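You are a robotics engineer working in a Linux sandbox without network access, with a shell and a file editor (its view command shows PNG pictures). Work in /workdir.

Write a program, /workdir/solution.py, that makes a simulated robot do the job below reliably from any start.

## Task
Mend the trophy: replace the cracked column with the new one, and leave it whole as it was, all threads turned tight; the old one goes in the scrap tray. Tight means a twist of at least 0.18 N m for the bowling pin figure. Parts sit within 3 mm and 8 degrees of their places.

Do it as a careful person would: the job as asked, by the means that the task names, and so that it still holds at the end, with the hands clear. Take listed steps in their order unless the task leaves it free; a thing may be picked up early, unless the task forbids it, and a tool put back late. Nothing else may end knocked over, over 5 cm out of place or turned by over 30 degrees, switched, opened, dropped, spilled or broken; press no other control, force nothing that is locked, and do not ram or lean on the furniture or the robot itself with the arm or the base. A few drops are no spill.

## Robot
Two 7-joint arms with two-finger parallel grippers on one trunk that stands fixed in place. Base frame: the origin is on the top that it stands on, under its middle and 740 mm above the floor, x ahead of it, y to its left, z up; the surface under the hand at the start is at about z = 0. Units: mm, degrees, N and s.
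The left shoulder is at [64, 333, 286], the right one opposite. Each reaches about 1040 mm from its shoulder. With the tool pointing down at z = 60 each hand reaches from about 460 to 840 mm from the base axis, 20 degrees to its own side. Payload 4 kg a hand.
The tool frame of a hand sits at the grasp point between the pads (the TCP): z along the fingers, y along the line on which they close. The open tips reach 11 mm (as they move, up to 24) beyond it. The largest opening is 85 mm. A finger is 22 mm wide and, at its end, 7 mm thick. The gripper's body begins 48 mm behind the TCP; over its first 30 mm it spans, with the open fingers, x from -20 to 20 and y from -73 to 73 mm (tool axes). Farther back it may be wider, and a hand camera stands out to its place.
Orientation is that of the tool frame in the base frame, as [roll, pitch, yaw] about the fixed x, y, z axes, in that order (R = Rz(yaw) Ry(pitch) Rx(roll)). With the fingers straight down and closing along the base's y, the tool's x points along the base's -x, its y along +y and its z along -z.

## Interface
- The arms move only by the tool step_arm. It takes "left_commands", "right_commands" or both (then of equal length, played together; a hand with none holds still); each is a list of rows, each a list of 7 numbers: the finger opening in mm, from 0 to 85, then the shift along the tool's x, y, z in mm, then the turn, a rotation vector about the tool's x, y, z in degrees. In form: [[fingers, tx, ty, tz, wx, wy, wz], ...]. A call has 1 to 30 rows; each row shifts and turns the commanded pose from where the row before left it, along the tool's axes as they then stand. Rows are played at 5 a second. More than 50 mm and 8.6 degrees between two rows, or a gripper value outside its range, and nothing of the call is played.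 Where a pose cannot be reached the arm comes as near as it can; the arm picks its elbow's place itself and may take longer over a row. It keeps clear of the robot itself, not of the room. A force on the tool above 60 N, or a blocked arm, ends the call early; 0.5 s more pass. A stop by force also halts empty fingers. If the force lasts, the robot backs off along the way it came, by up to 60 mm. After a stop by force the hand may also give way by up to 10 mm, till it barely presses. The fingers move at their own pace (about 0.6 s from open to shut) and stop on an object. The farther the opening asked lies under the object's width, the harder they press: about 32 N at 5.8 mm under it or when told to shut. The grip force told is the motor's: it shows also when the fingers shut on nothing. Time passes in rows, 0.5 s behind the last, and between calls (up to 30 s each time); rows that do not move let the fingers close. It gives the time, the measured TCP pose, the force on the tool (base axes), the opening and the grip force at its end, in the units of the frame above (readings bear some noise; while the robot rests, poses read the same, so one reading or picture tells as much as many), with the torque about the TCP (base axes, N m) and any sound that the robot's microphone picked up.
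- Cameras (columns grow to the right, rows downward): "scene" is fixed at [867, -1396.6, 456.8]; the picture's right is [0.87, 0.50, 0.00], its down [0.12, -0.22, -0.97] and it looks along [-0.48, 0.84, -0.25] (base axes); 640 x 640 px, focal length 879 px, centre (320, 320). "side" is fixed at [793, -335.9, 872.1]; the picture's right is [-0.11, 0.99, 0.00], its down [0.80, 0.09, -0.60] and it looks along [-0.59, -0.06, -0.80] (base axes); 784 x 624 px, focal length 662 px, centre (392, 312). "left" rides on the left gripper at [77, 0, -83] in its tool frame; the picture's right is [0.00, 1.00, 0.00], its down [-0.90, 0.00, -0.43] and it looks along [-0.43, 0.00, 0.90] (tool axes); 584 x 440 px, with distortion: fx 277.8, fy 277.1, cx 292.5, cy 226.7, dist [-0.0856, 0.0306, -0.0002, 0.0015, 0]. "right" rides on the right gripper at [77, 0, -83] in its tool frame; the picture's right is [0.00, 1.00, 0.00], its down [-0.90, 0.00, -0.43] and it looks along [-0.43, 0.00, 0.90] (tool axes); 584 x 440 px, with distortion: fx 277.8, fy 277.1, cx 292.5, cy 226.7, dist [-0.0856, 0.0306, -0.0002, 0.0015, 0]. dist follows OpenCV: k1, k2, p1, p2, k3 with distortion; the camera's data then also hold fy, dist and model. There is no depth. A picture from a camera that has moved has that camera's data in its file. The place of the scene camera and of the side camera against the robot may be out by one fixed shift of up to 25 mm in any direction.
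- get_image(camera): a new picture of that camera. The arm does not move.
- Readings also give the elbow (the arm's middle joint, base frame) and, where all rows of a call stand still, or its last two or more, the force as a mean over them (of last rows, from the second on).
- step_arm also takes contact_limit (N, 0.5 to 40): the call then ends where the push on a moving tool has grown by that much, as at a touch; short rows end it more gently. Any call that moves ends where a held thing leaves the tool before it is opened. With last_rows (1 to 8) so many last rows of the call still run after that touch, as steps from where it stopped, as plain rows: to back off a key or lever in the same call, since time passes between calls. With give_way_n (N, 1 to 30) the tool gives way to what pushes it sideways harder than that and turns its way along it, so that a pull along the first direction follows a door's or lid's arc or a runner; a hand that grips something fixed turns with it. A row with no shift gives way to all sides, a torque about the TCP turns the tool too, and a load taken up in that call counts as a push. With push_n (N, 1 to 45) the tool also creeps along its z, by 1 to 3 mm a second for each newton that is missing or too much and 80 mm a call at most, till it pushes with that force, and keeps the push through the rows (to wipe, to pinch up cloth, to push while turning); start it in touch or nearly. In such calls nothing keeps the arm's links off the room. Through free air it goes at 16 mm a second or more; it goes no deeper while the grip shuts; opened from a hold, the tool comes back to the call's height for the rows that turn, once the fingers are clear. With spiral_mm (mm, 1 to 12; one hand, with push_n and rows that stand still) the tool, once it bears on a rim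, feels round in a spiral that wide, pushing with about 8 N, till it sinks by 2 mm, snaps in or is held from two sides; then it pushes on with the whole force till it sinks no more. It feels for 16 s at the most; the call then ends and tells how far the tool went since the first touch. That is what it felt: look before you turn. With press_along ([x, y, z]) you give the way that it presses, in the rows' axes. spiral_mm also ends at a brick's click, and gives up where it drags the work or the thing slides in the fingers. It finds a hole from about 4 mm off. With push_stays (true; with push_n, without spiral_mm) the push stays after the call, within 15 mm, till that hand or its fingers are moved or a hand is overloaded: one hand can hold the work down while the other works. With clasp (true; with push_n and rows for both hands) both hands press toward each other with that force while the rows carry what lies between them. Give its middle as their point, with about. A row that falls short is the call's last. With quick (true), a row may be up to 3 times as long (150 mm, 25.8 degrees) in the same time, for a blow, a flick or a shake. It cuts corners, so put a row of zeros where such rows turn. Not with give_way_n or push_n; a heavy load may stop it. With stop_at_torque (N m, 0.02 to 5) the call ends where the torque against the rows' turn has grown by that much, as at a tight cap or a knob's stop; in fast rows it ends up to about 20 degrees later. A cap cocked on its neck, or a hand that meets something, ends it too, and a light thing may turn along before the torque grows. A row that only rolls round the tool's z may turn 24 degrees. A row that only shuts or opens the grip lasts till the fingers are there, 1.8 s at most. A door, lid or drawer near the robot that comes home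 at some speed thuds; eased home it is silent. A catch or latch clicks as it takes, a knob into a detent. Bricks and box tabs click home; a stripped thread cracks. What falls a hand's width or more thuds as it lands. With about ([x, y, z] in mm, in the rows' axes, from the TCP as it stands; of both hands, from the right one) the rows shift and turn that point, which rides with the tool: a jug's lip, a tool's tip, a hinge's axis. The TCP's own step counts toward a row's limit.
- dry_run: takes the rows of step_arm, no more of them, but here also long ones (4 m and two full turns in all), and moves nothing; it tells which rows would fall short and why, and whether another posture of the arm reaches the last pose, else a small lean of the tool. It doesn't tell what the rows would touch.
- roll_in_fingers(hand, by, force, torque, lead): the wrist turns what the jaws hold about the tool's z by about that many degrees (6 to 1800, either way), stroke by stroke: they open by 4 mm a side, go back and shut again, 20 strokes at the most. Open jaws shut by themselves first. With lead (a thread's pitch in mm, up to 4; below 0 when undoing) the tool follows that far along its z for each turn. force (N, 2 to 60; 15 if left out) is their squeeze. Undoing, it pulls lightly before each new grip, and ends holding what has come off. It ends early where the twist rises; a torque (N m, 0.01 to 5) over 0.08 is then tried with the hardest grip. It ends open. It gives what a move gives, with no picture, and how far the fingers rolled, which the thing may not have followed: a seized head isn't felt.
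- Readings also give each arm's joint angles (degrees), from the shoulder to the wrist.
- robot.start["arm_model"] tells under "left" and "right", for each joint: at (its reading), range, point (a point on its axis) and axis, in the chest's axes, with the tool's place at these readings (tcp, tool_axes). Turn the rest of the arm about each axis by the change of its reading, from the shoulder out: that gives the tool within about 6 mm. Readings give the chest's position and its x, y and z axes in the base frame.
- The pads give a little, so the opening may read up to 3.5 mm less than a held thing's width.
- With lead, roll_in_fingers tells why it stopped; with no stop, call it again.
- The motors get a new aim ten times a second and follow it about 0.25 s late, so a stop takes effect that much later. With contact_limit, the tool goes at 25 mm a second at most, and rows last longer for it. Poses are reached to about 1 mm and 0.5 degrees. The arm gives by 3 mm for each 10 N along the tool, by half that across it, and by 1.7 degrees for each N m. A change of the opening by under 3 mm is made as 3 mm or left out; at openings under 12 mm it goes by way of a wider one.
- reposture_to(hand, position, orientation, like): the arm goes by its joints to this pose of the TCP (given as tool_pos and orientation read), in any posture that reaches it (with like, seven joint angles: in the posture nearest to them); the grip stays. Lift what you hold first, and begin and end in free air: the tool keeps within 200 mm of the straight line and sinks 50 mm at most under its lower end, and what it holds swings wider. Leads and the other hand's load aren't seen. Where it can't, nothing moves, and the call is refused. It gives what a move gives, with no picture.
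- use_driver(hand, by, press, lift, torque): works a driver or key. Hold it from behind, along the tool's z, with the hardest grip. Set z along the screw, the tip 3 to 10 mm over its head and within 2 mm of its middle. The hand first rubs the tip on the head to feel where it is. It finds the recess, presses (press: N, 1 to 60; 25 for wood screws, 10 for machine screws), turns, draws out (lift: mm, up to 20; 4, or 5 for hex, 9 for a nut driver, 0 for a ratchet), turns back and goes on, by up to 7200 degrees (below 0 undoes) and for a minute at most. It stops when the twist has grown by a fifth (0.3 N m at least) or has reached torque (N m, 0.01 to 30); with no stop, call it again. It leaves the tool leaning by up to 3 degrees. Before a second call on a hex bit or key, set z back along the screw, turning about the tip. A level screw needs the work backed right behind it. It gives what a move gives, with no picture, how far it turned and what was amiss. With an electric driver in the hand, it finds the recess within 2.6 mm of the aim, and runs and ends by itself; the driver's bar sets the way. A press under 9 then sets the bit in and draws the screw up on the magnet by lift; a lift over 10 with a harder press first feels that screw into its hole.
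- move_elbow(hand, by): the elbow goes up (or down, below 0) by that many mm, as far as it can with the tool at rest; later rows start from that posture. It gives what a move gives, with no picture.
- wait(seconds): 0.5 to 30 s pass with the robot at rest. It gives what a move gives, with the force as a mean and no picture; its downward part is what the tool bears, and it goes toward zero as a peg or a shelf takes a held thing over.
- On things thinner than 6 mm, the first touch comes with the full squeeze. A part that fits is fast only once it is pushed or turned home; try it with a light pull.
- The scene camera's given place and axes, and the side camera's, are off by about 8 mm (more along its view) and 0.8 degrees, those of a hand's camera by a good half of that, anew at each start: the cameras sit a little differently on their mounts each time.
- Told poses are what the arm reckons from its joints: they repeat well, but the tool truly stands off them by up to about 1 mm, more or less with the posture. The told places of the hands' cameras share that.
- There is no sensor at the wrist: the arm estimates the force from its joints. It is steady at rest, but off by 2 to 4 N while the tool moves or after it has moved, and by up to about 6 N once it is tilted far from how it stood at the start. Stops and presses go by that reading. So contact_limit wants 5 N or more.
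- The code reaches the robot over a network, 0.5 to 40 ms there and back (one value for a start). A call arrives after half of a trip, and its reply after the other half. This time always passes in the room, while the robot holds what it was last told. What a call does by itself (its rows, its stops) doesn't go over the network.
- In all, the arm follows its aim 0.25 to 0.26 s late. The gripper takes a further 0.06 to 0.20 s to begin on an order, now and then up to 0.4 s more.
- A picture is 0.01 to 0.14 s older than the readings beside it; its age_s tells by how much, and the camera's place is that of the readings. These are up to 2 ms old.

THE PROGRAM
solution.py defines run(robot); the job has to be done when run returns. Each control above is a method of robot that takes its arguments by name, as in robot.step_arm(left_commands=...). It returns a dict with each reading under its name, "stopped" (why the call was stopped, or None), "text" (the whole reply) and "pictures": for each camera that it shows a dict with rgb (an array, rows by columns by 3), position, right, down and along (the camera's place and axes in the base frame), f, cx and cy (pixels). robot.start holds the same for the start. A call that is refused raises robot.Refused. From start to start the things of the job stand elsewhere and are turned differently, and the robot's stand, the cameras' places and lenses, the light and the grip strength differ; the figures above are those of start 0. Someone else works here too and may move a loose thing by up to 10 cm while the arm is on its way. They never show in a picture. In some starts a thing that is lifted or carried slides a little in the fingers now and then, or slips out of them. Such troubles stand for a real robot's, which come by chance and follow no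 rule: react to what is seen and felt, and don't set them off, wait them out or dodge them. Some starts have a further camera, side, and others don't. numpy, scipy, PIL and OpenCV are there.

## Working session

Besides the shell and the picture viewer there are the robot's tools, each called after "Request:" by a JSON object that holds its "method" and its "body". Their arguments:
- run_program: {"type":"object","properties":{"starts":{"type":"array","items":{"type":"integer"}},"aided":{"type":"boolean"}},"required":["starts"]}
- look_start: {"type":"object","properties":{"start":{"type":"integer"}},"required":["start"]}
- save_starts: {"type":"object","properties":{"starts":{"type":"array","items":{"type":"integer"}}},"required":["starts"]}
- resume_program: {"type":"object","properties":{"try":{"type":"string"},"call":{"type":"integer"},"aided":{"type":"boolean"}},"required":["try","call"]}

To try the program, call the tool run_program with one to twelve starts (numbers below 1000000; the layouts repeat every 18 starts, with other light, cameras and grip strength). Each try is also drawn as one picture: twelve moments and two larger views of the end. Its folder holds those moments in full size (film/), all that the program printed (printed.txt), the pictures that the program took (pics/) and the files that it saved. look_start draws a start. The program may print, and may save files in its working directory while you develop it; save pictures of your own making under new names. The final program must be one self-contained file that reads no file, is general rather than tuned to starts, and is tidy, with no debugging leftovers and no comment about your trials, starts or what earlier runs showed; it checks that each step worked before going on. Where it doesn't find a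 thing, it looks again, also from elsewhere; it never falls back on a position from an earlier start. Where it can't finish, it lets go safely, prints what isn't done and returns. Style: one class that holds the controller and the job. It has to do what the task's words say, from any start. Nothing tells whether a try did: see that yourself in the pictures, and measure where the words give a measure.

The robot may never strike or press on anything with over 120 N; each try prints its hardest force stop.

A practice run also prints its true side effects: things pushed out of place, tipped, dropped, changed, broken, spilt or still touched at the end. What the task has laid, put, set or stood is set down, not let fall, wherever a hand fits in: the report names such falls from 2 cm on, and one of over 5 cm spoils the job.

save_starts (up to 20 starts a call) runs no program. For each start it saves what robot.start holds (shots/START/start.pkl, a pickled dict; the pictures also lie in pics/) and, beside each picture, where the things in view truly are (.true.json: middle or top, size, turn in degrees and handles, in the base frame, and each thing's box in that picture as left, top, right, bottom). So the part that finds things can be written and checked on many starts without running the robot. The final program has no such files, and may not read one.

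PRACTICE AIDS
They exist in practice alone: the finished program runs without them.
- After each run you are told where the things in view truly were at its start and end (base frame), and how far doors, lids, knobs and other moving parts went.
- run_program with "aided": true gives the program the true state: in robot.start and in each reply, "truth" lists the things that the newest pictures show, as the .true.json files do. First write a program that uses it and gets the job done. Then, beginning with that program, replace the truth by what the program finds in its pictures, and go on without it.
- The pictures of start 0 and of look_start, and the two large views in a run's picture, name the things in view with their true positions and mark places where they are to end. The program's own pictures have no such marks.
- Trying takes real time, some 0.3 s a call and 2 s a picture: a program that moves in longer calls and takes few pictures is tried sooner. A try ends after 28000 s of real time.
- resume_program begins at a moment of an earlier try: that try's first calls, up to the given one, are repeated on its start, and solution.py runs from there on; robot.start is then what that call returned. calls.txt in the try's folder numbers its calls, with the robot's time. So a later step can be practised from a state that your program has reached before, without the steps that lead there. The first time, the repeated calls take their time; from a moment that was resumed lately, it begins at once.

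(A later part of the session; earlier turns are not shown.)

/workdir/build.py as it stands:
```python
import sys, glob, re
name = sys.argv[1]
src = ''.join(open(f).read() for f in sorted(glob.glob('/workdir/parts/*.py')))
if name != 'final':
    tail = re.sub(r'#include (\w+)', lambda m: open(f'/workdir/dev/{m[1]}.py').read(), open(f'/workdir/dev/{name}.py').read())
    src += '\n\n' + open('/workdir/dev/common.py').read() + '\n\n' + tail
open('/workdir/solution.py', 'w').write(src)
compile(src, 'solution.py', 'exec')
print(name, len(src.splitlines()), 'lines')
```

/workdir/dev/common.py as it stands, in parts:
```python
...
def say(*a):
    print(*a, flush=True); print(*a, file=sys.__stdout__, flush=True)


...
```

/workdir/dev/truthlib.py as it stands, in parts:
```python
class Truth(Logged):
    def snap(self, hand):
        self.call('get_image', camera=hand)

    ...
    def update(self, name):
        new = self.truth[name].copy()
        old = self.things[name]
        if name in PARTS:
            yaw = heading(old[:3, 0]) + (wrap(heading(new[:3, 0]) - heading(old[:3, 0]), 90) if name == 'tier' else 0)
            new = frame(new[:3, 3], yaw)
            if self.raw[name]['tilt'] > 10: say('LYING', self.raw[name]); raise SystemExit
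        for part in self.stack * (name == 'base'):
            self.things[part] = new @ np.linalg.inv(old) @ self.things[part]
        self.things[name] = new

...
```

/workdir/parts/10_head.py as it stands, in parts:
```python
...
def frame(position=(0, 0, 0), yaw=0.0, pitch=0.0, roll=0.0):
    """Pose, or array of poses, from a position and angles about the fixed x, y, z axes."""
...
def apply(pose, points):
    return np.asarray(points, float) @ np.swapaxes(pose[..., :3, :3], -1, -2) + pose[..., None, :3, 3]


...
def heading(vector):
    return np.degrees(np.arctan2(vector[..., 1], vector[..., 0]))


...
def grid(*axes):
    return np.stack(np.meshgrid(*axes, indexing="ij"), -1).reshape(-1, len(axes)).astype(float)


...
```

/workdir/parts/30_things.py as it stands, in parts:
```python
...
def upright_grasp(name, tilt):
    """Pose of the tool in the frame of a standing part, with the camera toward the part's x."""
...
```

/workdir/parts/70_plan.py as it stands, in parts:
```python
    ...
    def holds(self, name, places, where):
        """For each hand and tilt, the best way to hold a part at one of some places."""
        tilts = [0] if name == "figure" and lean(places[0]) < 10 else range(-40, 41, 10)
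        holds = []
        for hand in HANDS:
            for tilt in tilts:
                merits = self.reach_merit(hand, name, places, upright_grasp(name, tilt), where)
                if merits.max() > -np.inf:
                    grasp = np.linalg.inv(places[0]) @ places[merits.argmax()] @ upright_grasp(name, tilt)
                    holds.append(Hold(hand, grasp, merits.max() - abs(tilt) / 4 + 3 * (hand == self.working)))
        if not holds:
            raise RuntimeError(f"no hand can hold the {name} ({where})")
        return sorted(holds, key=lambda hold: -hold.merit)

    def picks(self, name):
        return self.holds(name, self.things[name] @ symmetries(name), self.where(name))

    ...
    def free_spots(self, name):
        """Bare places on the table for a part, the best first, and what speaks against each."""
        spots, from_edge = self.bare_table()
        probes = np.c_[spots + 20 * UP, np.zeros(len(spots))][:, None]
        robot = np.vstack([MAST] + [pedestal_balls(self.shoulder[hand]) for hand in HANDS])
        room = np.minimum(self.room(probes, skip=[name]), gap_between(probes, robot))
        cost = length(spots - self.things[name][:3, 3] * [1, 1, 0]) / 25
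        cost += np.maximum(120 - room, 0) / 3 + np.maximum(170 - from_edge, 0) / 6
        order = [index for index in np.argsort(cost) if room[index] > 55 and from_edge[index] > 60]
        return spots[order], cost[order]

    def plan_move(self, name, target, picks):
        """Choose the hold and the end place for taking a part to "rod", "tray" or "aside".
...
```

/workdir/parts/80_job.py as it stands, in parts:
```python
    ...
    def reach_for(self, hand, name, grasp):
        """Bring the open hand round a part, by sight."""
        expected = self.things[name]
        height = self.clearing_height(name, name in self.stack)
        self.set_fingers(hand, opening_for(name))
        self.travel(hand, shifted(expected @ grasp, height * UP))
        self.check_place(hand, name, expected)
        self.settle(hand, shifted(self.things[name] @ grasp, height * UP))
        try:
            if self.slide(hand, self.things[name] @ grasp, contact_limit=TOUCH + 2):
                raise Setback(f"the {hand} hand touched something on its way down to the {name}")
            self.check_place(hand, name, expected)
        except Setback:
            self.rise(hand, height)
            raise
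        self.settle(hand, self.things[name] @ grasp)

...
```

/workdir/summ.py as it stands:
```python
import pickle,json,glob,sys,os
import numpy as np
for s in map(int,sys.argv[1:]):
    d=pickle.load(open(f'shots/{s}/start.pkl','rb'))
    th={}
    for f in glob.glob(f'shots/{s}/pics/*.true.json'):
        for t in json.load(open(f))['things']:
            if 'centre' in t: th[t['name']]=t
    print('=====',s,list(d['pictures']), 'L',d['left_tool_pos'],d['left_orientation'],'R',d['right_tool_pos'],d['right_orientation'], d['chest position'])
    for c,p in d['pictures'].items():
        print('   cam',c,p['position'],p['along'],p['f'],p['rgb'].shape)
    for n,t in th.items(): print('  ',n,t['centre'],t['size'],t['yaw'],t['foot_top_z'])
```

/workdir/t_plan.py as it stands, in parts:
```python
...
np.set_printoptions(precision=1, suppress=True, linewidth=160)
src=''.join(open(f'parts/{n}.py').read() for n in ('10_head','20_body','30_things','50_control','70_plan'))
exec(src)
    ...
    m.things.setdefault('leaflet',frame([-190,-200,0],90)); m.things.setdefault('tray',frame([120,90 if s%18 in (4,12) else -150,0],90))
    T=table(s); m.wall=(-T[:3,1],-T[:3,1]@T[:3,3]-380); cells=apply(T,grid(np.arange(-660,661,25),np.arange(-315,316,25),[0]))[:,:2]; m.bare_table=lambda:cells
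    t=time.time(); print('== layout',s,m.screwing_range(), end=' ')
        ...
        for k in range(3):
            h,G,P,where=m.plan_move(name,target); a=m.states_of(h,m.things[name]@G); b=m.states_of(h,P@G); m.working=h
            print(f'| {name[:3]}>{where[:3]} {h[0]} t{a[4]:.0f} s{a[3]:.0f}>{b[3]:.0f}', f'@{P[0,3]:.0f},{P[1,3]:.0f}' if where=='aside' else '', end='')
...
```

```bash
cd /workdir && python3 - <<'EOF'
p='parts/70_plan.py'; s=open(p).read()
s=s.replace("""                    grasp = np.linalg.inv(places[0]) @ places[merits.argmax()] @ upright_grasp(name, tilt)
""","""                    turn = heading(places[0, :3, :3].T @ places[merits.argmax(), :3, 0])
                    grasp = frame(yaw=turn) @ upright_grasp(name, tilt)
""")
open(p,'w').write(s)
p='t_plan.py'; s=open(p).read()
s=s.replace("('10_head','20_body','30_things','50_control','70_plan')","('10_head','20_body','30_things','50_control','70_plan','80_job')")
s=s.replace("""cells=apply(T,grid(np.arange(-660,661,25),np.arange(-315,316,25),[0]))[:,:2]; m.bare_table=lambda:cells""","""c0=grid(np.arange(-600,601,25),np.arange(-350,351,25),[0]); cells=apply(T,c0),370-abs(c0[:,1]); m.bare_table=lambda:cells""")
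s=s.replace("m.plan_move(name,target);","m.plan_move(name,target,m.picks(name));")
open(p,'w').write(s)
EOF
(OMP_NUM_THREADS=1 python3 t_plan.py 0 1 2 3 4 5 6 7 8 > /tmp/a.txt 2>&1 & OMP_NUM_THREADS=1 python3 t_plan.py 9 10 11 12 13 14 15 16 17 > /tmp/b.txt 2>&1; wait); cat /tmp/a.txt /tmp/b.txt; python3 summ.py 2>/dev/null | head -20
```

```text
== layout 0 ('right', np.float64(-125.0), np.float64(125.0)) | fig>asi r t0 s37>-7 @537,-396| ris>asi r t-10 s6>11 @307,-449| tie>asi r t-20 s-8>-37 @148,-113| cra>tra r t-20 s6>2 | new>rod r t-20 s-5>6 | tie>rod r t-20 s-37>-8 | ris>rod r t-10 s-4>-8 | fig>rod r t0 s-7>37  time 2
== layout 1 ('right', np.float64(-125.0), np.float64(125.0)) | fig>asi r t0 s-2>14 @166,82| ris>asi r t-20 s-2>28 @-29,-184| tie>asi r t-30 s-2>-11 @166,-449| cra>tra r t-20 s-2>-2 | new>rod r t-20 s5>-2 | tie>rod r t-30 s-11>-2 | ris>rod r t-20 s28>-2 | fig>rod r t0 s-1>-17  time 2
== layout 2 ('right', np.float64(-125.0), np.float64(125.0)) | fig>asi r t0 s4>7 @572,-396| ris>asi r t0 s4>13 @466,-714| tie>asi r t-20 s33>-17 @95,-166| cra>tra r t-10 s4>-2 | new>rod r t-30 s1>4 | tie>rod r t-20 s-17>33 | ris>rod r t0 s-2>-11 | fig>rod r t0 s7>4  time 2
== layout 3 ('right', np.float64(-125.0), np.float64(125.0)) | fig>asi r t0 s-38>12 @449,-307| ris>asi r t-20 s6>28 @-29,-184| tie>asi r t-20 s-23>-18 @343,-237| cra>tra r t-20 s6>-2 | new>rod r t-20 s-6>35 | tie>rod r t-20 s-18>-23 | ris>rod r t-20 s28>6 | fig>rod r t0 s-3>-53  time 2
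== layout 4 ('right', np.float64(-85.0), np.float64(85.0)) | fig>asi r t0 s43>-14 @150,-680| ris>asi r t-20 s-2>2 @100,-505| tie>asi r t-20 s12>1 @150,-180| cra>tra r t-20 s-2>-7 | new>rod l t-20 s7>120 | tie>rod r t-20 s1>12 | ris>rod r t-20 s2>-2 | fig>rod r t0 s1>58  time 2
== layout 5 ('right', np.float64(-125.0), np.float64(125.0)) | fig>asi r t0 s5>-6 @131,117| ris>asi r t-20 s5>10 @237,-413| tie>asi r t-20 s-39>26 @-46,-166| cra>tra r t-20 s5>2 | new>rod r t-20 s-3>34 | tie>rod r t-20 s26>-39 | ris>rod r t-20 s-5>-10 | fig>rod r t0 s-6>5  time 2
== layout 6 ('left', np.float64(-125.0), np.float64(125.0)) | fig>asi l t0 s6>-26 @25,-155| ris>asi l t-10 s6>-11 @-150,145| tie>asi l t0 s-24>-15 @225,-305| cra>tra r t0 s6>-37 | new>rod l t0 s-4>96 | tie>rod l t0 s-15>-24 | ris>rod l t-10 s4>21 | fig>rod l t0 s-11>21  time 2
== layout 7 ('left', np.float64(-125.0), np.float64(125.0)) | fig>asi r t0 s-1>5 @190,20| ris>asi r t0 s-1>6 @315,320| tie>asi r t10 s45>12 @215,395| cra>tra r t-20 s-60>-7 | new>rod r t0 s8>-121 | tie>rod r t10 s12>45 | ris>rod r t0 s6>-1 | fig>rod r t0 s5>-1  time 1
== layout 8 ('left', np.float64(-125.0), np.float64(125.0)) | fig>asi l t0 s-7>12 @290,-30| ris>asi l t0 s-7>0 @440,-55| tie>asi r t0 s0>-17 @215,345| cra>tra l t-10 s-7>8 | new>rod r t0 s17>105 | tie>rod r t0 s-17>0 | ris>rod r t0 s-6>-60 | fig>rod r t0 s-8>-45  time 2
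== layout 9 ('left', np.float64(-125.0), np.float64(125.0)) | fig>asi r t0 s-13>-1 @265,45| ris>asi r t0 s-88>-2 @215,345| tie>asi r t-10 s-73>-12 @340,-80| cra>tra r t-10 s-73>2 | new>rod r t0 s-44>-88 | tie>rod r t-10 s-12>-73 | ris>rod r t0 s-2>-88 | fig>rod r t0 s-1>-13  time 2
== layout 10 ('right', np.float64(-125.0), np.float64(125.0)) | fig>asi r t0 s3>-6 @131,117| ris>asi r t-10 s3>7 @360,-290| tie>asi r t0 s-42>8 @537,-396| cra>tra r t0 s3>-2 | new>rod r t-10 s-0>-56 | tie>rod r t0 s8>-42 | ris>rod r t-10 s7>3 | fig>rod r t0 s-6>3  time 2
== layout 11 ('right', np.float64(-125.0), np.float64(125.0)) | fig>asi r t0 s3>0 @413,-237| ris>asi r t0 s3>-11 @502,-360| tie>asi r t-10 s-42>13 @-152,-131| cra>tra r t-10 s3>7 | new>rod r t-20 s53>3 | tie>rod r t-10 s13>-42 | ris>rod r t0 s4>18 | fig>rod r t0 s0>3  time 2
== layout 12 ('right', np.float64(-125.0), np.float64(125.0)) | fig>asi r t0 s-7>1 @150,-680| ris>asi r t-20 s-7>-5 @125,-505| tie>asi r t-10 s-22>7 @25,-605| cra>tra r t-20 s-7>-7 | new>rod r t-40 s6>-7 | tie>rod r t-10 s7>-22 | ris>rod r t-20 s-5>-7 | fig>rod r t0 s1>-7  time 2
== layout 13 ('left', np.float64(-125.0), np.float64(125.0)) | fig>asi l t0 s7>-5 @360,-105| ris>asi r t0 s7>15 @235,345| tie>asi r t-10 s7>6 @285,-230| cra>tra r t0 s7>35 | new>rod r t0 s0>82 | tie>rod l t-10 s8>36 | ris>rod r t0 s-0>-8 | fig>rod r t0 s-7>-23  time 2
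== layout 14 ('right', np.float64(-125.0), np.float64(125.0)) | fig>asi r t0 s-6>14 @608,-466| ris>asi r t0 s-6>9 @572,-749| tie>asi r t-20 s-36>12 @237,-272| cra>tra r t0 s-6>2 | new>rod r t0 s6>-96 | tie>rod r t-20 s12>-36 | ris>rod r t0 s-6>-21 | fig>rod r t0 s-1>-21  time 2
== layout 15 ('right', np.float64(-125.0), np.float64(125.0)) | fig>asi r t0 s-4>3 @643,-360| ris>asi r t-10 s-4>6 @219,-113| tie>asi r t0 s-4>2 @502,-608| cra>tra r t0 s-4>2 | new>rod r t0 s-7>11 | tie>rod r t0 s2>-4 | ris>rod r t-10 s6>-4 | fig>rod r t0 s3>-4  time 2
== layout 16 ('left', np.float64(-125.0), np.float64(125.0)) | fig>asi r t0 s-1>15 @260,20| ris>asi r t10 s-1>27 @210,395| tie>asi r t0 s44>2 @435,-130| cra>tra l t-10 s-5>8 | new>rod r t0 s0>14 | tie>rod r t0 s2>44 | ris>rod r t10 s12>-16 | fig>rod r t0 s-0>-16  time 2
== layout 17 ('left', np.float64(-125.0), np.float64(125.0)) | fig>asi r t0 s6>-15 @235,320| ris>asi r t0 s6>-10 @360,-80| tie>asi r t0 s36>-7 @285,195| cra>tra r t-10 s6>5 | new>rod r t0 s-6>36 | tie>rod r t0 s-7>36 | ris>rod r t0 s5>21 | fig>rod r t0 s0>21  time 2
```

```bash
cd /workdir && python3 - <<'EOF'
p='parts/70_plan.py'; s=open(p).read()
s=s.replace("""[1, 1, 0]) / 25
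        cost += np.maximum(120 - room, 0) / 3 + np.maximum(170 - from_edge, 0) / 6""","""[1, 1, 0]) / 18
        cost += np.maximum(105 - room, 0) / 3 + np.maximum(170 - from_edge, 0) / 7""")
open(p,'w').write(s)
p='dev/truthlib.py'; s=open(p).read()
s=s.replace("say('LYING', self.raw[name]); raise SystemExit","say('LYING', self.raw[name]); [self.snap(c) for c in ('scene', 'left', 'right')]; raise SystemExit")
open(p,'w').write(s)
EOF
python3 build.py truth
```

```text
truth 1014 lines
```

Request:
{"method": "run_program", "body": {"starts": [22,25,19,27], "aided": true}}

```text
start 22: the program ran to its end; ended at 598 s after 399 calls; force stops 0; side effects: none; picture: runs/014_start22/film.png
truly, at the start (base frame, mm): trophy base middle [198.0, -332.0, 86.0], turned 102.0 degrees; column ring middle [198.0, -332.0, 38.0], turned 102.0 degrees; column middle [28.0, -108.0, 38.0], turned 168.0 degrees; marble tier middle [198.0, -332.0, 125.0], turned 102.0 degrees; trophy riser middle [198.0, -332.0, 147.0], turned 102.0 degrees; bowling pin figure middle [198.0, -332.0, 207.0], turned 102.0 degrees; cracked column middle [198.0, -332.0, 79.0], turned 102.0 degrees; scrap tray top [130.0, 90.0, 4.0], turned 90.0 degrees
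truly, at the end (base frame, mm): trophy base middle [197.0, -331.0, 86.0], turned 101.0 degrees; column ring middle [198.0, -330.0, 38.0], turned 101.0 degrees; column middle [197.0, -331.0, 79.0], turned -64.0 degrees; marble tier middle [197.0, -331.0, 125.0], turned 101.0 degrees; trophy riser middle [198.0, -331.0, 147.0], turned 101.0 degrees; bowling pin figure middle [197.0, -331.0, 207.0], turned 134.0 degrees; cracked column middle [130.0, 91.0, 42.0], turned -180.0 degrees; scrap tray top [130.0, 90.0, 4.0], turned 90.0 degrees; scrap tray middle [130.0, 90.0, 18.0], turned 90.0 degrees; trophy leaflet middle [-171.0, -287.0, 133.0], turned 104.0 degrees

start 25: the program ran to its end; ended at 672 s after 455 calls; force stops 0; side effects: none; picture: runs/014_start25/film.png
truly, at the start (base frame, mm): trophy base middle [179.0, 210.0, 86.0], turned -148.0 degrees; column ring middle [179.0, 210.0, 38.0], turned -148.0 degrees; column middle [29.0, 96.0, 38.0], turned -3.0 degrees; marble tier middle [179.0, 210.0, 125.0], turned -148.0 degrees; trophy riser middle [179.0, 210.0, 147.0], turned -148.0 degrees; bowling pin figure middle [179.0, 210.0, 207.0], turned -148.0 degrees; cracked column middle [179.0, 210.0, 79.0], turned -148.0 degrees; scrap tray top [120.0, -190.0, 4.0], turned -90.0 degrees; trophy leaflet middle [499.0, 185.0, 133.0], turned -106.0 degrees
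truly, at the end (base frame, mm): trophy base middle [176.0, 212.0, 86.0], turned -157.0 degrees; column ring middle [176.0, 213.0, 38.0], turned -157.0 degrees; column middle [177.0, 213.0, 79.0], turned -157.0 degrees; marble tier middle [176.0, 213.0, 125.0], turned -157.0 degrees; trophy riser middle [176.0, 213.0, 147.0], turned -157.0 degrees; bowling pin figure middle [176.0, 212.0, 207.0], turned 71.0 degrees; cracked column middle [119.0, -189.0, 42.0], turned -105.0 degrees; scrap tray top [120.0, -190.0, 4.0], turned -90.0 degrees; trophy leaflet middle [499.0, 185.0, 133.0], turned -106.0 degrees; scrap tray middle [120.0, -190.0, 18.0], turned -90.0 degrees

start 19: the program ran to its end; ended at 173 s after 99 calls; force stops 0; side effects: none; picture: runs/014_start19/film.png
truly, at the start (base frame, mm): trophy base middle [199.0, -241.0, 86.0], turned -59.0 degrees; column ring middle [199.0, -241.0, 38.0], turned -59.0 degrees; column middle [293.0, -404.0, 38.0], turned 107.0 degrees; marble tier middle [199.0, -241.0, 125.0], turned -59.0 degrees; trophy riser middle [199.0, -241.0, 147.0], turned -59.0 degrees; bowling pin figure middle [199.0, -241.0, 207.0], turned -59.0 degrees; cracked column middle [199.0, -241.0, 79.0], turned -59.0 degrees; scrap tray top [396.0, -509.0, 4.0], turned -45.0 degrees; trophy leaflet middle [430.0, -141.0, 133.0], turned -37.0 degrees; scrap tray middle [396.0, -509.0, 18.0], turned -45.0 degrees
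truly, at the end (base frame, mm): trophy base middle [199.0, -242.0, 86.0], turned -58.0 degrees; column ring middle [199.0, -242.0, 38.0], turned -58.0 degrees; column middle [293.0, -404.0, 38.0], turned 107.0 degrees; marble tier middle [199.0, -242.0, 125.0], turned -58.0 degrees; trophy riser middle [199.0, -242.0, 147.0], turned -58.0 degrees; bowling pin figure middle [166.0, 45.0, 46.0], turned -41.0 degrees; cracked column middle [199.0, -242.0, 79.0], turned -58.0 degrees; scrap tray top [396.0, -509.0, 4.0], turned -45.0 degrees; trophy leaflet middle [430.0, -141.0, 133.0], turned -37.0 degrees
GAVE UP the left hand finds no free way

start 27: the program ran to its end; ended at 664 s after 415 calls; force stops 0; side effects: none; picture: runs/014_start27/film.png
truly, at the start (base frame, mm): trophy base middle [124.0, 194.0, 86.0], turned -80.0 degrees; column ring middle [124.0, 194.0, 38.0], turned -80.0 degrees; column middle [145.0, -6.0, 38.0], turned 46.0 degrees; marble tier middle [124.0, 194.0, 125.0], turned -80.0 degrees; trophy riser middle [124.0, 194.0, 147.0], turned -80.0 degrees; bowling pin figure middle [124.0, 194.0, 207.0], turned -80.0 degrees; cracked column middle [124.0, 194.0, 79.0], turned -80.0 degrees; scrap tray top [120.0, -140.0, 4.0], turned -90.0 degrees; trophy leaflet middle [427.0, 268.0, 133.0], turned -79.0 degrees
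truly, at the end (base frame, mm): trophy base middle [130.0, 191.0, 86.0], turned -108.0 degrees; column ring middle [129.0, 191.0, 38.0], turned -108.0 degrees; column middle [129.0, 191.0, 79.0], turned -109.0 degrees; marble tier middle [129.0, 190.0, 125.0], turned -108.0 degrees; trophy riser middle [129.0, 190.0, 147.0], turned -109.0 degrees; bowling pin figure middle [130.0, 191.0, 207.0], turned -178.0 degrees; cracked column middle [120.0, -141.0, 42.0], turned -22.0 degrees; scrap tray top [120.0, -140.0, 4.0], turned -90.0 degrees; trophy leaflet middle [427.0, 268.0, 133.0], turned -79.0 degrees; scrap tray middle [120.0, -140.0, 18.0], turned -90.0 degrees
```

```bash
cd /workdir; for s in 22 25 19 27; do echo == $s; grep -v '^  #\|^   stack' runs/014_start$s/log.txt | cut -c1-170 | grep -v "^{\|^trophy\|^column\|^marble\|^scrap\|^cracked\|^bowling"; tail -30 runs/014_start$s/log.txt | grep '#' | tail -2 | cut -c1-100; done
```

```text
== 22
PLAN figure aside right 0 aside [ 150. -655.    0.]
   in hand figure True off [-0.2 -0.4  1.8] tilt 0
PLAN riser aside right -20 aside [ 150. -180.    0.]
   in hand riser True off [ 0.2 -0.1 -1.9] tilt 0
PLAN tier aside right -20 aside [ 150. -505.    0.]
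   in hand tier True off [-0.7  0.1 -0.1] tilt 1
PLAN cracked column tray right -20 tray [130.  90.   4.]
   in hand cracked column True off [ 0.7  1.4 -4.3] tilt 0
PLAN new column rod left -20 rod [ 198. -332.   42.]
   in hand new column True off [ 2.6  1.6 -6.1] tilt 3
PLAN tier rod right -20 rod [ 198. -332.  117.]
   in hand tier True off [ 0.4  0.5 -0.5] tilt 0
PLAN riser rod right -20 rod [ 198. -332.  133.]
   in hand riser True off [-0.  -0.5 -0. ] tilt 1
PLAN figure rod right 0 rod [ 198. -332.  161.]
   in hand figure True off [-0.3  0.5  0.4] tilt 0
twist 0.14666666666666667 -1.3877787807814457e-17
twist 0.37666666666666665 -0.06666666666666668
twist 0.27666666666666667 -0.13333333333333336
  #398 step_a r n4  t598/1081 [ 197.6 -331.1  300.6] st [-24.2   0.2] F [-0.4 -1.  -1. ] Mz -0.23 ga
  #399 get_im s n0  v079
== 25
PLAN figure aside left 0 aside [205.  -5.   0.]
   in hand figure True off [0.3 2.6 4.8] tilt 6
PLAN riser aside right 0 aside [305. 320.   0.]
   in hand riser True off [-0.1 -0.4 -0.5] tilt 0
PLAN tier aside right 0 aside [280.  95.   0.]
   in hand tier True off [ 0.  -0.5 -1.3] tilt 0
PLAN cracked column tray right -20 tray [ 120. -190.    4.]
   in hand cracked column True off [ 0.5  0.3 -9.5] tilt 0
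PLAN new column rod right 0 rod [179. 210.  42.]
   in hand new column True off [ 1.3 -0.8  0.2] tilt 1
Trying again: something keeps the new column 34 mm above its place.
PLAN new column rod right 0 rod [179. 210.  42.]
   in hand new column True off [ 1.4 -0.9  1. ] tilt 1
Trying again: something keeps the new column 4 mm above its place.
PLAN new column rod right 0 rod [179. 209.  42.]
   in hand new column True off [-0.1 -0.3 -0.4] tilt 2
PLAN tier rod right 0 rod [178. 209. 117.]
   in hand tier True off [0.5 0.4 0.8] tilt 0
PLAN riser rod right 0 rod [178. 209. 133.]
   in hand riser True off [0.4 0.4 0. ] tilt 1
PLAN figure rod right 0 rod [178. 209. 161.]
   in hand figure True off [-1.2  0.4  0.4] tilt 1
twist 0.07333333333333333 4.163336342344337e-17
twist 0.25 -0.06666666666666662
twist 0.20333333333333334 -0.1333333333333333
  #454 step_a l n4  t672/1252 [176.3 212.6 299.4] st [-24.4  -0.1] F [-0.5  0.1 -0.4] Mz -0.23 gap 4
  #455 get_im s n0  v078
== 19
PLAN figure aside right 0 aside [165.9  46.2   0. ]
   in hand figure True off [-0.5 -0.4  0.6] tilt 0
PLAN riser aside right -10 aside [ 342.7 -307.3    0. ]
Traceback (most recent call last):
  File "solution.py", line 1010, in run
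    m.mend()
    ~~~~~~^^
  File "solution.py", line 852, in mend
    self.move(name, "aside")
    ~~~~~~~~~^^^^^^^^^^^^^^^
  File "solution.py", line 755, in move
    self.begin_with(plan.hand, np.array([self.things[name], plan.place]) @ plan.grasp)
    ~~~~~~~~~~~~~~~^^^^^^^^^^^^^^^^^^^^^^^^^^^^^^^^^^^^^^^^^^^^^^^^^^^^^^^^^^^^^^^^^^^
  File "solution.py", line 767, in begin_with
    self.make_way(hand, poses)
    ~~~~~~~~~~~~~^^^^^^^^^^^^^
  File "solution.py", line 517, in make_way
    self.travel(idle, self.poses_of(idle, spots[best]))
    ~~~~~~~~~~~^^^^^^^^^^^^^^^^^^^^^^^^^^^^^^^^^^^^^^^^
  File "solution.py", line 484, in travel
    raise RuntimeError(f"the {hand} hand finds no free way")
RuntimeError: the left hand finds no free way

GAVE UP the left hand finds no free way
  #99 get_im s n0  v024
== 27
PLAN figure aside left 0 aside [280.  -5.   0.]
   in hand figure True off [ 0.2 -0.9  3.4] tilt 5
PLAN riser aside right 0 aside [205. 345.   0.]
   in hand riser True off [ 0.2 -0.8  3.9] tilt 0
PLAN tier aside right -10 aside [255.  95.   0.]
   in hand tier True off [ 0.8  0.5 -0.3] tilt 0
PLAN cracked column tray right -10 tray [ 120. -140.    4.]
   in hand cracked column True off [ 0.1 -0.5  0.4] tilt 1
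PLAN new column rod right 10 rod [125. 193.  42.]
   in hand new column True off [-0.1 -0.3 -0.3] tilt 1
PLAN tier rod right -10 rod [125. 193. 117.]
   in hand tier True off [ 1.7  0.4 -0.8] tilt 0
PLAN riser rod right 10 rod [125. 193. 133.]
   in hand riser True off [ 0.6  1.3 -0.7] tilt 0
PLAN figure rod right 0 rod [125. 193. 161.]
   in hand figure True off [-0.6  0.2 -0.7] tilt 0
twist 0.02333333333333333 4.163336342344337e-17
twist 0.11333333333333337 -0.06666666666666662
twist 0.2866666666666666 -0.1333333333333333
twist 0.15666666666666668 -0.19999999999999996
twist 0.4166666666666667 -0.2666666666666666
twist 0.25666666666666665 -0.33333333333333326
  #414 step_a l n4  t664/1152 [129.2 189.4 300.4] st [-24.6   0.3] F [-0.7  0.6 -0.8] Mz 0.07 gap 44
  #415 get_im s n0  v077
```

```bash
cd /workdir && grep -n "" runs/014_start27/log.txt | tail -150 | grep -v "wait\|get_im" | cut -c1-175 | sed 's/step_a //; s/contact_limit/cl/' | sed -n '18,200p' | cut -d: -f2-
```

```text
  #264 r n10  t440/700 [283.9  -2.7 142.4] st [4.3 0.2] F [ 0.2 -1.9  0.4] Mz 0.05 gap 44.8 0.1 elb 9 
  #266 r n4 cl=8 t445/705 [283.7  -3.1  51.6] st [4.3 0.2] F [ 1.  -2.8  1.4] Mz 0.19 gap 44.8 0.1 elb 8 
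  #268 r n1  t446/707 [283.7  -3.   51.7] st [4.3 0.2] F [ 0.8 -2.9  1.5] Mz 0.18 gap 25.9 44.0 elb 8 
  #269 r n5 cl=6 t447/709 [283.5  -3.4  58.6] st [4.3 0.2] F [ 1.1 -0.8 -1. ] Mz -0.17 gap 25.9 43.5 elb 7 
  #270 r n4 cl=8 t451/714 [282.8  -3.5 141.4] st [4.2 0.2] F [-0.4 -1.  -1. ] Mz -0.1 gap 25.9 43.6 elb 6 
  #272 r n12  t454/717 [124.6 193.8 301.7] st [-40.9  -0.3] F [ 0.1 -2.4 -0.5] Mz -0.03 gap 25.9 43.9 elb 12 
   in hand figure True off [-0.6  0.2 -0.7] tilt 0
  #275 r n3 cl=8 t458/723 [124.8 192.9 226.5] st [-40.8  -0.3] F [-0.2 -2.6  1.4] Mz 0.14 gap 25.9 44.3 elb 12 
  #276 r n7 cl=6 t460/728 [125.5 193.1 218.6] st [-40.8  -0.3] F [ 1.8 -1.9  1.7] Mz 0.02 gap 25.9 43.7 elb 11 
  #277 r n1 cl=8 t461/731 [124.9 192.7 220.8] st [-40.8  -0.2] F [ 0.8 -1.9  1.6] Mz -0.1 gap 25.9 43.4 elb 12 
  #278 r n8 cl=6 t463/740 [124.7 192.8 218.9] st [-40.8   0.2] F [ 1.  -0.9  0.5] Mz 0.05 gap 25.9 43.7 elb 11 {'stopped': "stopped in row 8 (right hand)
  #279 r n1  t464/742 [124.7 192.8 218.8] st [-40.8   0.2] F [ 1.  -0.6  0. ] Mz 0.06 gap 44.8 0.0 elb 11 
  #280 r n4  t465/743 [124.5 193.3 308.9] st [-40.9   0.2] F [ 0.8 -1.7 -0.4] Mz -0.03 gap 44.8 0.0 elb 8 
   stack figure [125.0, 193.0, 213.0] 0 -104.0 base [126.0, 193.0, 86.0] -78.0
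  #283 r n8  t468/746 [ 59.6 -69.7 400.6] st [-0.2 -0.1] F [ 1.1 -1.   0. ] Mz 0.05 gap 44.8 0.0 elb 1 
  #284 l n1  t469/747 [ 60.6 850.3 399.8] st [-0.3 -0.2] F [0.5 1.9 1. ] Mz -0.05 gap 45.1 0.0 elb 61 
  #286 l n30  t476/753 [167.4 186.4 316.5] st [115.8   0.2] F [-0.1  0.6 -0.4] Mz -0.01 gap 45.1 0.0 elb 55 
  #287 l n3  t477/754 [122.7 193.5 309. ] st [125.7   0. ] F [-0.7  0.2  0.5] Mz -0.02 gap 45.1 0.0 elb 103 
  #288 move_e l n0 by=16.693785505204914 t478/755 [123.1 193.3 309. ] st [125.6   0. ] F [-0.2  1.1 -0.1] Mz -0.13 gap 45.1 0.1 elb 73 
   stack figure [125.0, 193.0, 213.0] 0 -104.0 base [126.0, 193.0, 86.0] -78.0
  #290 l n1  t479/756 [126.9 192.9 307.9] st [125.   0.] F [-0.4  1.   0.8] Mz -0.06 gap 45.1 0.1 elb 66 
  #291 l n4 cl=8 t483/759 [125.9 193.  218.2] st [125.2   0.1] F [-0.3  0.2  0.4] Mz -0.02 gap 45.1 0.0 elb 52 
   stack figure [125.0, 193.0, 213.0] 0 -104.0 base [126.0, 193.0, 86.0] -78.0
  #293 l n1  t484/760 [125.9 192.9 218.5] st [125.2   0. ] F [-0.3  0.1  0.4] Mz -0.02 gap 45.1 0.1 elb 53 
  #295 l n1  t485/764 [126.  192.7 218.5] st [124.7  -0. ] F [-1.   2.   1.7] Mz -0.27 gap 25.9 43.7 elb 53 
  #296 l n21  t490/781 [125.8 193.2 217.8] st [-125.2    0.4] F [-2.3  3.3  0.5] Mz -0.09 gap 25.9 43.9 elb 95 
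  #297 l n1  t491/784 [125.8 192.7 218. ] st [-124.8    0.1] F [-0.4  0.8  0.5] Mz -0.08 gap 44.8 0.1 elb 95 
  #298 l n21  t496/788 [126.3 192.8 218.2] st [125.   -0.2] F [-1.2  1.   1.2] Mz -0.06 gap 44.8 0.0 elb 55 
  #300 l n1  t497/791 [125.7 193.2 218.2] st [125.   -0.2] F [-3.7  0.7  1.2] Mz -0.23 gap 25.9 44.0 elb 50 
  #301 l n21  t502/808 [125.2 193.5 217.5] st [-124.9    0.2] F [-0.3  1.8  0.1] Mz -0.19 gap 25.9 44.0 elb 90 
  #302 l n1  t503/810 [126.2 192.9 218.5] st [-125.1    0.4] F [-0.2  0.3  0.3] Mz -0.03 gap 44.8 0.0 elb 94 
  #303 l n21  t508/814 [125.9 192.6 218.3] st [125.3  -0.3] F [-1.3  1.  -0.3] Mz 0.04 gap 44.8 0.1 elb 52 
  #305 l n1  t509/819 [125.2 193.1 218.4] st [125.4  -0.3] F [-3.8  1.6  1.5] Mz 0.1 gap 25.9 43.9 elb 52 
  #306 l n21  t514/836 [125.4 192.7 217.8] st [-124.5    0.3] F [1.8 0.3 0.4] Mz -0.2 gap 25.9 43.5 elb 90 
  #307 l n1  t515/838 [125.4 192.9 218.8] st [-124.6    0.3] F [-0.5  1.   0.6] Mz -0.23 gap 44.8 0.0 elb 92 
  #308 l n21  t520/842 [125.5 193.1 218.5] st [125.1  -0.1] F [-1.6  1.3  0.4] Mz 0.05 gap 44.8 0.0 elb 53 
  #310 l n1  t520/843 [125.2 191.8 217.2] st [125.1  -0.1] F [-0.8  1.2  0.3] Mz 0.06 gap 44.8 0.0 elb 53 
  #311 l n1  t522/847 [124.7 192.1 217.2] st [125.2  -0.1] F [-2.6  2.5  1.3] Mz 0.04 gap 25.9 43.5 elb 53 
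  #312 l n21  t527/864 [125.7 192.5 216.8] st [-125.1    0. ] F [0. 3. 1.] Mz -0.07 gap 25.9 44.1 elb 88 
  #313 l n1  t528/866 [125.5 191.2 217. ] st [-125.     0.1] F [-1.   1.1 -0.7] Mz 0.14 gap 45.1 0.2 elb 89 
  #314 l n21  t533/870 [125.6 191.7 216.8] st [125.2  -0.1] F [-0.9  1.2  0.8] Mz -0.09 gap 45.1 0.1 elb 52 
  #316 l n1  t534/873 [124.6 191.8 216.5] st [125.3  -0.1] F [-3.1  1.9  1.8] Mz 0.03 gap 25.9 43.8 elb 53 
  #317 l n21  t538/891 [125.1 191.5 216.4] st [-124.6    0.2] F [-0.5 -1.5 -0.1] Mz -0.02 gap 25.9 43.9 elb 91 
  #318 l n1  t540/893 [125.6 192.1 217.4] st [-125.     0.2] F [0.6 1.6 0.1] Mz -0.22 gap 45.1 0.0 elb 92 
  #319 l n21  t544/897 [125.9 192.  216.9] st [124.8  -0.1] F [0.4 0.8 0.2] Mz -0.09 gap 45.1 0.0 elb 55 
  #321 l n1  t545/898 [124.5 188.6 215.5] st [125.1   0. ] F [-0.4  1.2 -0.4] Mz -0.07 gap 45.1 0.0 elb 54 
  #322 l n1  t547/902 [124.3 188.7 215.7] st [125.2  -0.1] F [-1.5  1.3  0.7] Mz -0.05 gap 25.5 43.4 elb 54 
  #323 l n21  t552/921 [124.5 188.8 215. ] st [-124.7    0.2] F [ 0.1 -1.7  0.2] Mz 0.06 gap 25.5 43.8 elb 78 
  #324 l n1  t553/923 [124.5 188.7 216. ] st [-124.8    0.2] F [-0.6  1.   0.5] Mz 0.12 gap 45.1 0.1 elb 78 
  #325 l n21  t557/927 [124.7 189.  215.3] st [125.2   0.1] F [-0.3  0.6  1. ] Mz -0.13 gap 45.1 0.0 elb 56 
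  #327 l n1  t558/930 [124.4 189.1 215.3] st [125.    0.1] F [-0.9  1.3  0.6] Mz -0.22 gap 25.9 43.4 elb 56 
  #328 l n21  t563/949 [124.4 189.1 214.7] st [-125.    0.] F [-2.3  0.9  0.4] Mz -0.14 gap 25.9 44.0 elb 75 
  #329 l n1  t564/951 [124.9 188.4 215.7] st [-125.2    0. ] F [-0.1  1.4  0.3] Mz -0.12 gap 45.1 0.0 elb 77 
  #330 l n21  t569/955 [124.7 188.7 215.4] st [125.3  -0.2] F [-0.2  0.1  0.3] Mz -0.05 gap 45.1 0.1 elb 54 
  #332 l n1  t570/957 [124.6 188.9 214.2] st [125.1  -0.2] F [-0.6  1.3  0. ] Mz 0.06 gap 45.1 0.0 elb 53 
  #333 l n1  t571/959 [124.9 188.7 214.2] st [125.   -0.2] F [ 0.8 -0.1  0.5] Mz -0.03 gap 25.9 43.3 elb 53 
  #334 l n21  t576/975 [125.1 188.9 213.5] st [-125.1    0.1] F [-0.4 -0.3  0.5] Mz -0.05 gap 25.9 43.4 elb 76 
  #335 l n1  t577/977 [125.1 188.8 214.6] st [-125.     0.1] F [-1.   0.3 -0.3] Mz -0.09 gap 45.1 0.1 elb 77 
  #336 l n21  t582/981 [125.  189.3 214.4] st [125.1  -0.1] F [0.2 1.4 0.6] Mz -0.06 gap 45.1 0.0 elb 55 
  #338 l n1  t582/982 [125.4 188.  213.2] st [124.9  -0.1] F [0.8 0.4 0.5] Mz 0.04 gap 45.1 0.0 elb 53 
  #339 l n1  t583/986 [124.7 188.3 213.2] st [125.1  -0.1] F [-1.7  0.8  1.1] Mz 0.04 gap 25.9 44.1 elb 54 
  #340 l n12  t586/999 [126.1 188.2 212.8] st [-11.5  -0.1] F [2.  3.4 0.9] Mz -0.13 gap 25.9 44.3 elb 12 
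  #341 l n1  t588/1001 [125.  188.1 213.2] st [-11.1   0. ] F [0.4 0.8 0.5] Mz -0.12 gap 44.8 0.2 elb 11 
  #342 l n1  t588/1002 [124.8 188.  213.1] st [0.1 0. ] F [1.  0.1 0.7] Mz -0.27 gap 44.8 0.1 elb 6 
  #344 l n1  t589/1003 [127. 187. 213.] st [ 0.1 -0.1] F [-0.3  0.2  1. ] Mz -0.04 gap 44.8 0.0 elb 5 
  #345 l n1  t590/1007 [127.  186.9 213.1] st [ 0.1 -0.1] F [-0.4  0.1  1.5] Mz 0.0 gap 25.9 43.3 elb 5 
  #346 l n8  t592/1015 [126.6 186.8 213. ] st [-23.8  -0.1] F [-2.1  2.2  6.6] Mz 0.11 gap 25.9 43.5 elb 18 
  #350 l n1  t597/1027 [126.6 186.8 213. ] st [-23.9  -0.1] F [-0.5  1.2  0.6] Mz 0.07 gap 44.8 0.1 elb 18 
twist 0.02333333333333333 4.163336342344337e-17
  #354 l n2  t601/1030 [126.7 187.2 211.4] st [-0.2 -0.1] F [-0.4  0.   1.1] Mz 0.03 gap 44.8 0.1 elb 6 
  #356 l n1  t602/1033 [126.7 187.2 211.5] st [-0.1 -0.1] F [0.  0.8 1.9] Mz 0.02 gap 25.9 43.9 elb 6 
  #357 l n8  t604/1038 [126.5 187.3 211.4] st [-23.9  -0.1] F [-1.   0.7  3.6] Mz -0.06 gap 25.9 43.5 elb 15 
  #361 l n1  t608/1047 [126.7 187.4 209.9] st [-24.1  -0.1] F [-0.6  1.   0.7] Mz -0.21 gap 44.8 0.1 elb 15 
twist 0.11333333333333337 -0.06666666666666662
  #365 l n3  t613/1051 [127.5 186.8 209.8] st [0. 0.] F [-0.3  0.6  0.1] Mz -0.1 gap 44.8 0.0 elb 9 
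  #367 l n1  t614/1053 [127.4 186.7 212. ] st [-0.1 -0.1] F [-0.3  1.3  0.9] Mz -0.11 gap 44.8 0.0 elb 8 
  #368 l n1  t615/1055 [127.2 186.7 211.9] st [-0.1 -0.1] F [-1.4  0.2  1.2] Mz -0.06 gap 25.5 43.2 elb 9 
  #369 l n8  t617/1061 [127.  186.8 211.6] st [-23.1   0.2] F [-1.   0.7  3. ] Mz 0.3 gap 25.9 44.2 elb 17 
  #373 l n1  t621/1073 [126.8 186.9 210.5] st [-24.1   0.1] F [-0.7  0.1 -0.4] Mz -0.16 gap 45.1 0.0 elb 18 
twist 0.2866666666666666 -0.1333333333333333
  #377 l n3  t625/1077 [126.6 186.9 210.4] st [0.3 0.1] F [ 0.1 -0.4  1.6] Mz -0.08 gap 45.1 0.1 elb 6 
  #379 l n1  t626/1078 [126.6 187.  211.7] st [0.1 0.2] F [-0.7  0.5  0.7] Mz -0.1 gap 45.1 0.1 elb 6 
  #380 l n1  t628/1082 [127.  187.1 211.7] st [-0.5  0.2] F [0.8 1.4 0.7] Mz 0.01 gap 25.9 44.4 elb 6 
  #381 l n8  t630/1088 [127.5 187.2 211.1] st [-23.6   0. ] F [-0.2  1.4  3.6] Mz 0.34 gap 25.9 43.8 elb 14 
  #385 l n1  t634/1098 [127.6 187.5 209.9] st [-24.6   0. ] F [-0.1 -0.4  1.2] Mz 0.0 gap 44.8 0.1 elb 15 
twist 0.15666666666666668 -0.19999999999999996
  #389 l n3  t638/1102 [127.4 187.5 209.9] st [0.2 0. ] F [-0.7  0.8 -0.7] Mz -0.17 gap 44.8 0.0 elb 8 
  #391 l n1  t639/1103 [128.  188.  212.1] st [-0.3  0.1] F [-0.4  0.4  0.6] Mz -0.15 gap 44.8 0.1 elb 9 
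  #392 l n1  t640/1105 [127.9 188.  212. ] st [-0.3  0. ] F [-1.1  0.2  1.1] Mz -0.15 gap 25.5 43.7 elb 8 
  #393 l n8  t642/1111 [128.2 188.3 211.6] st [-23.3   0.1] F [-1.8  1.6  3. ] Mz 0.21 gap 25.5 43.8 elb 16 
  #397 l n1  t646/1121 [128.3 188.2 210.6] st [-24.4  -0. ] F [-0.8  0.2 -0.8] Mz -0.43 gap 45.1 0.0 elb 16 
twist 0.4166666666666667 -0.2666666666666666
  #401 l n3  t650/1125 [127.7 187.7 210.2] st [0.2 0. ] F [-0.6 -0.4  0.2] Mz 0.26 gap 45.1 0.1 elb 4 
  #403 l n1  t651/1127 [128.7 189.3 211.5] st [-0.7  0. ] F [-0.2  0.8 -0.4] Mz -0.08 gap 45.1 0.1 elb 5 
  #404 l n1  t652/1129 [128.2 189.2 211.6] st [-0.4  0. ] F [-1.5 -0.4 -0.3] Mz -0.13 gap 25.9 43.7 elb 5 
  #405 l n8  t654/1135 [129.4 189.1 210.8] st [-23.7   0.1] F [-0.9  0.7  3.8] Mz 0.49 gap 25.9 43.3 elb 18 
  #409 l n1  t659/1147 [129.3 189.3 210.1] st [-24.8   0.1] F [-0.6  1.1  0.8] Mz 0.02 gap 44.8 0.1 elb 19 
twist 0.25666666666666665 -0.33333333333333326
  #413 l n1  t662/1151 [129.3 189.2 210.2] st [-24.7   0.1] F [-0.6  1.1  0.8] Mz 0.03 gap 44.8 0.1 elb 19 
  #414 l n4  t664/1152 [129.2 189.4 300.4] st [-24.6   0.3] F [-0.7  0.6 -0.8] Mz 0.07 gap 44.8 0.0 elb 26 
trophy base [130.0, 191.0, 86.0] -108.0 0
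column ring [129.0, 191.0, 38.0] -108.0 0
column [129.0, 191.0, 79.0] -109.0 0
marble tier [129.0, 190.0, 125.0] -108.0 0
trophy riser [129.0, 190.0, 147.0] -109.0 0
bowling pin figure [130.0, 191.0, 207.0] -178.0 0
cracked column [120.0, -141.0, 42.0] -22.0 0
trophy leaflet [427.0, 268.0, 133.0] -79.0 0
scrap tray [120.0, -140.0, 18.0] -90.0 0
```

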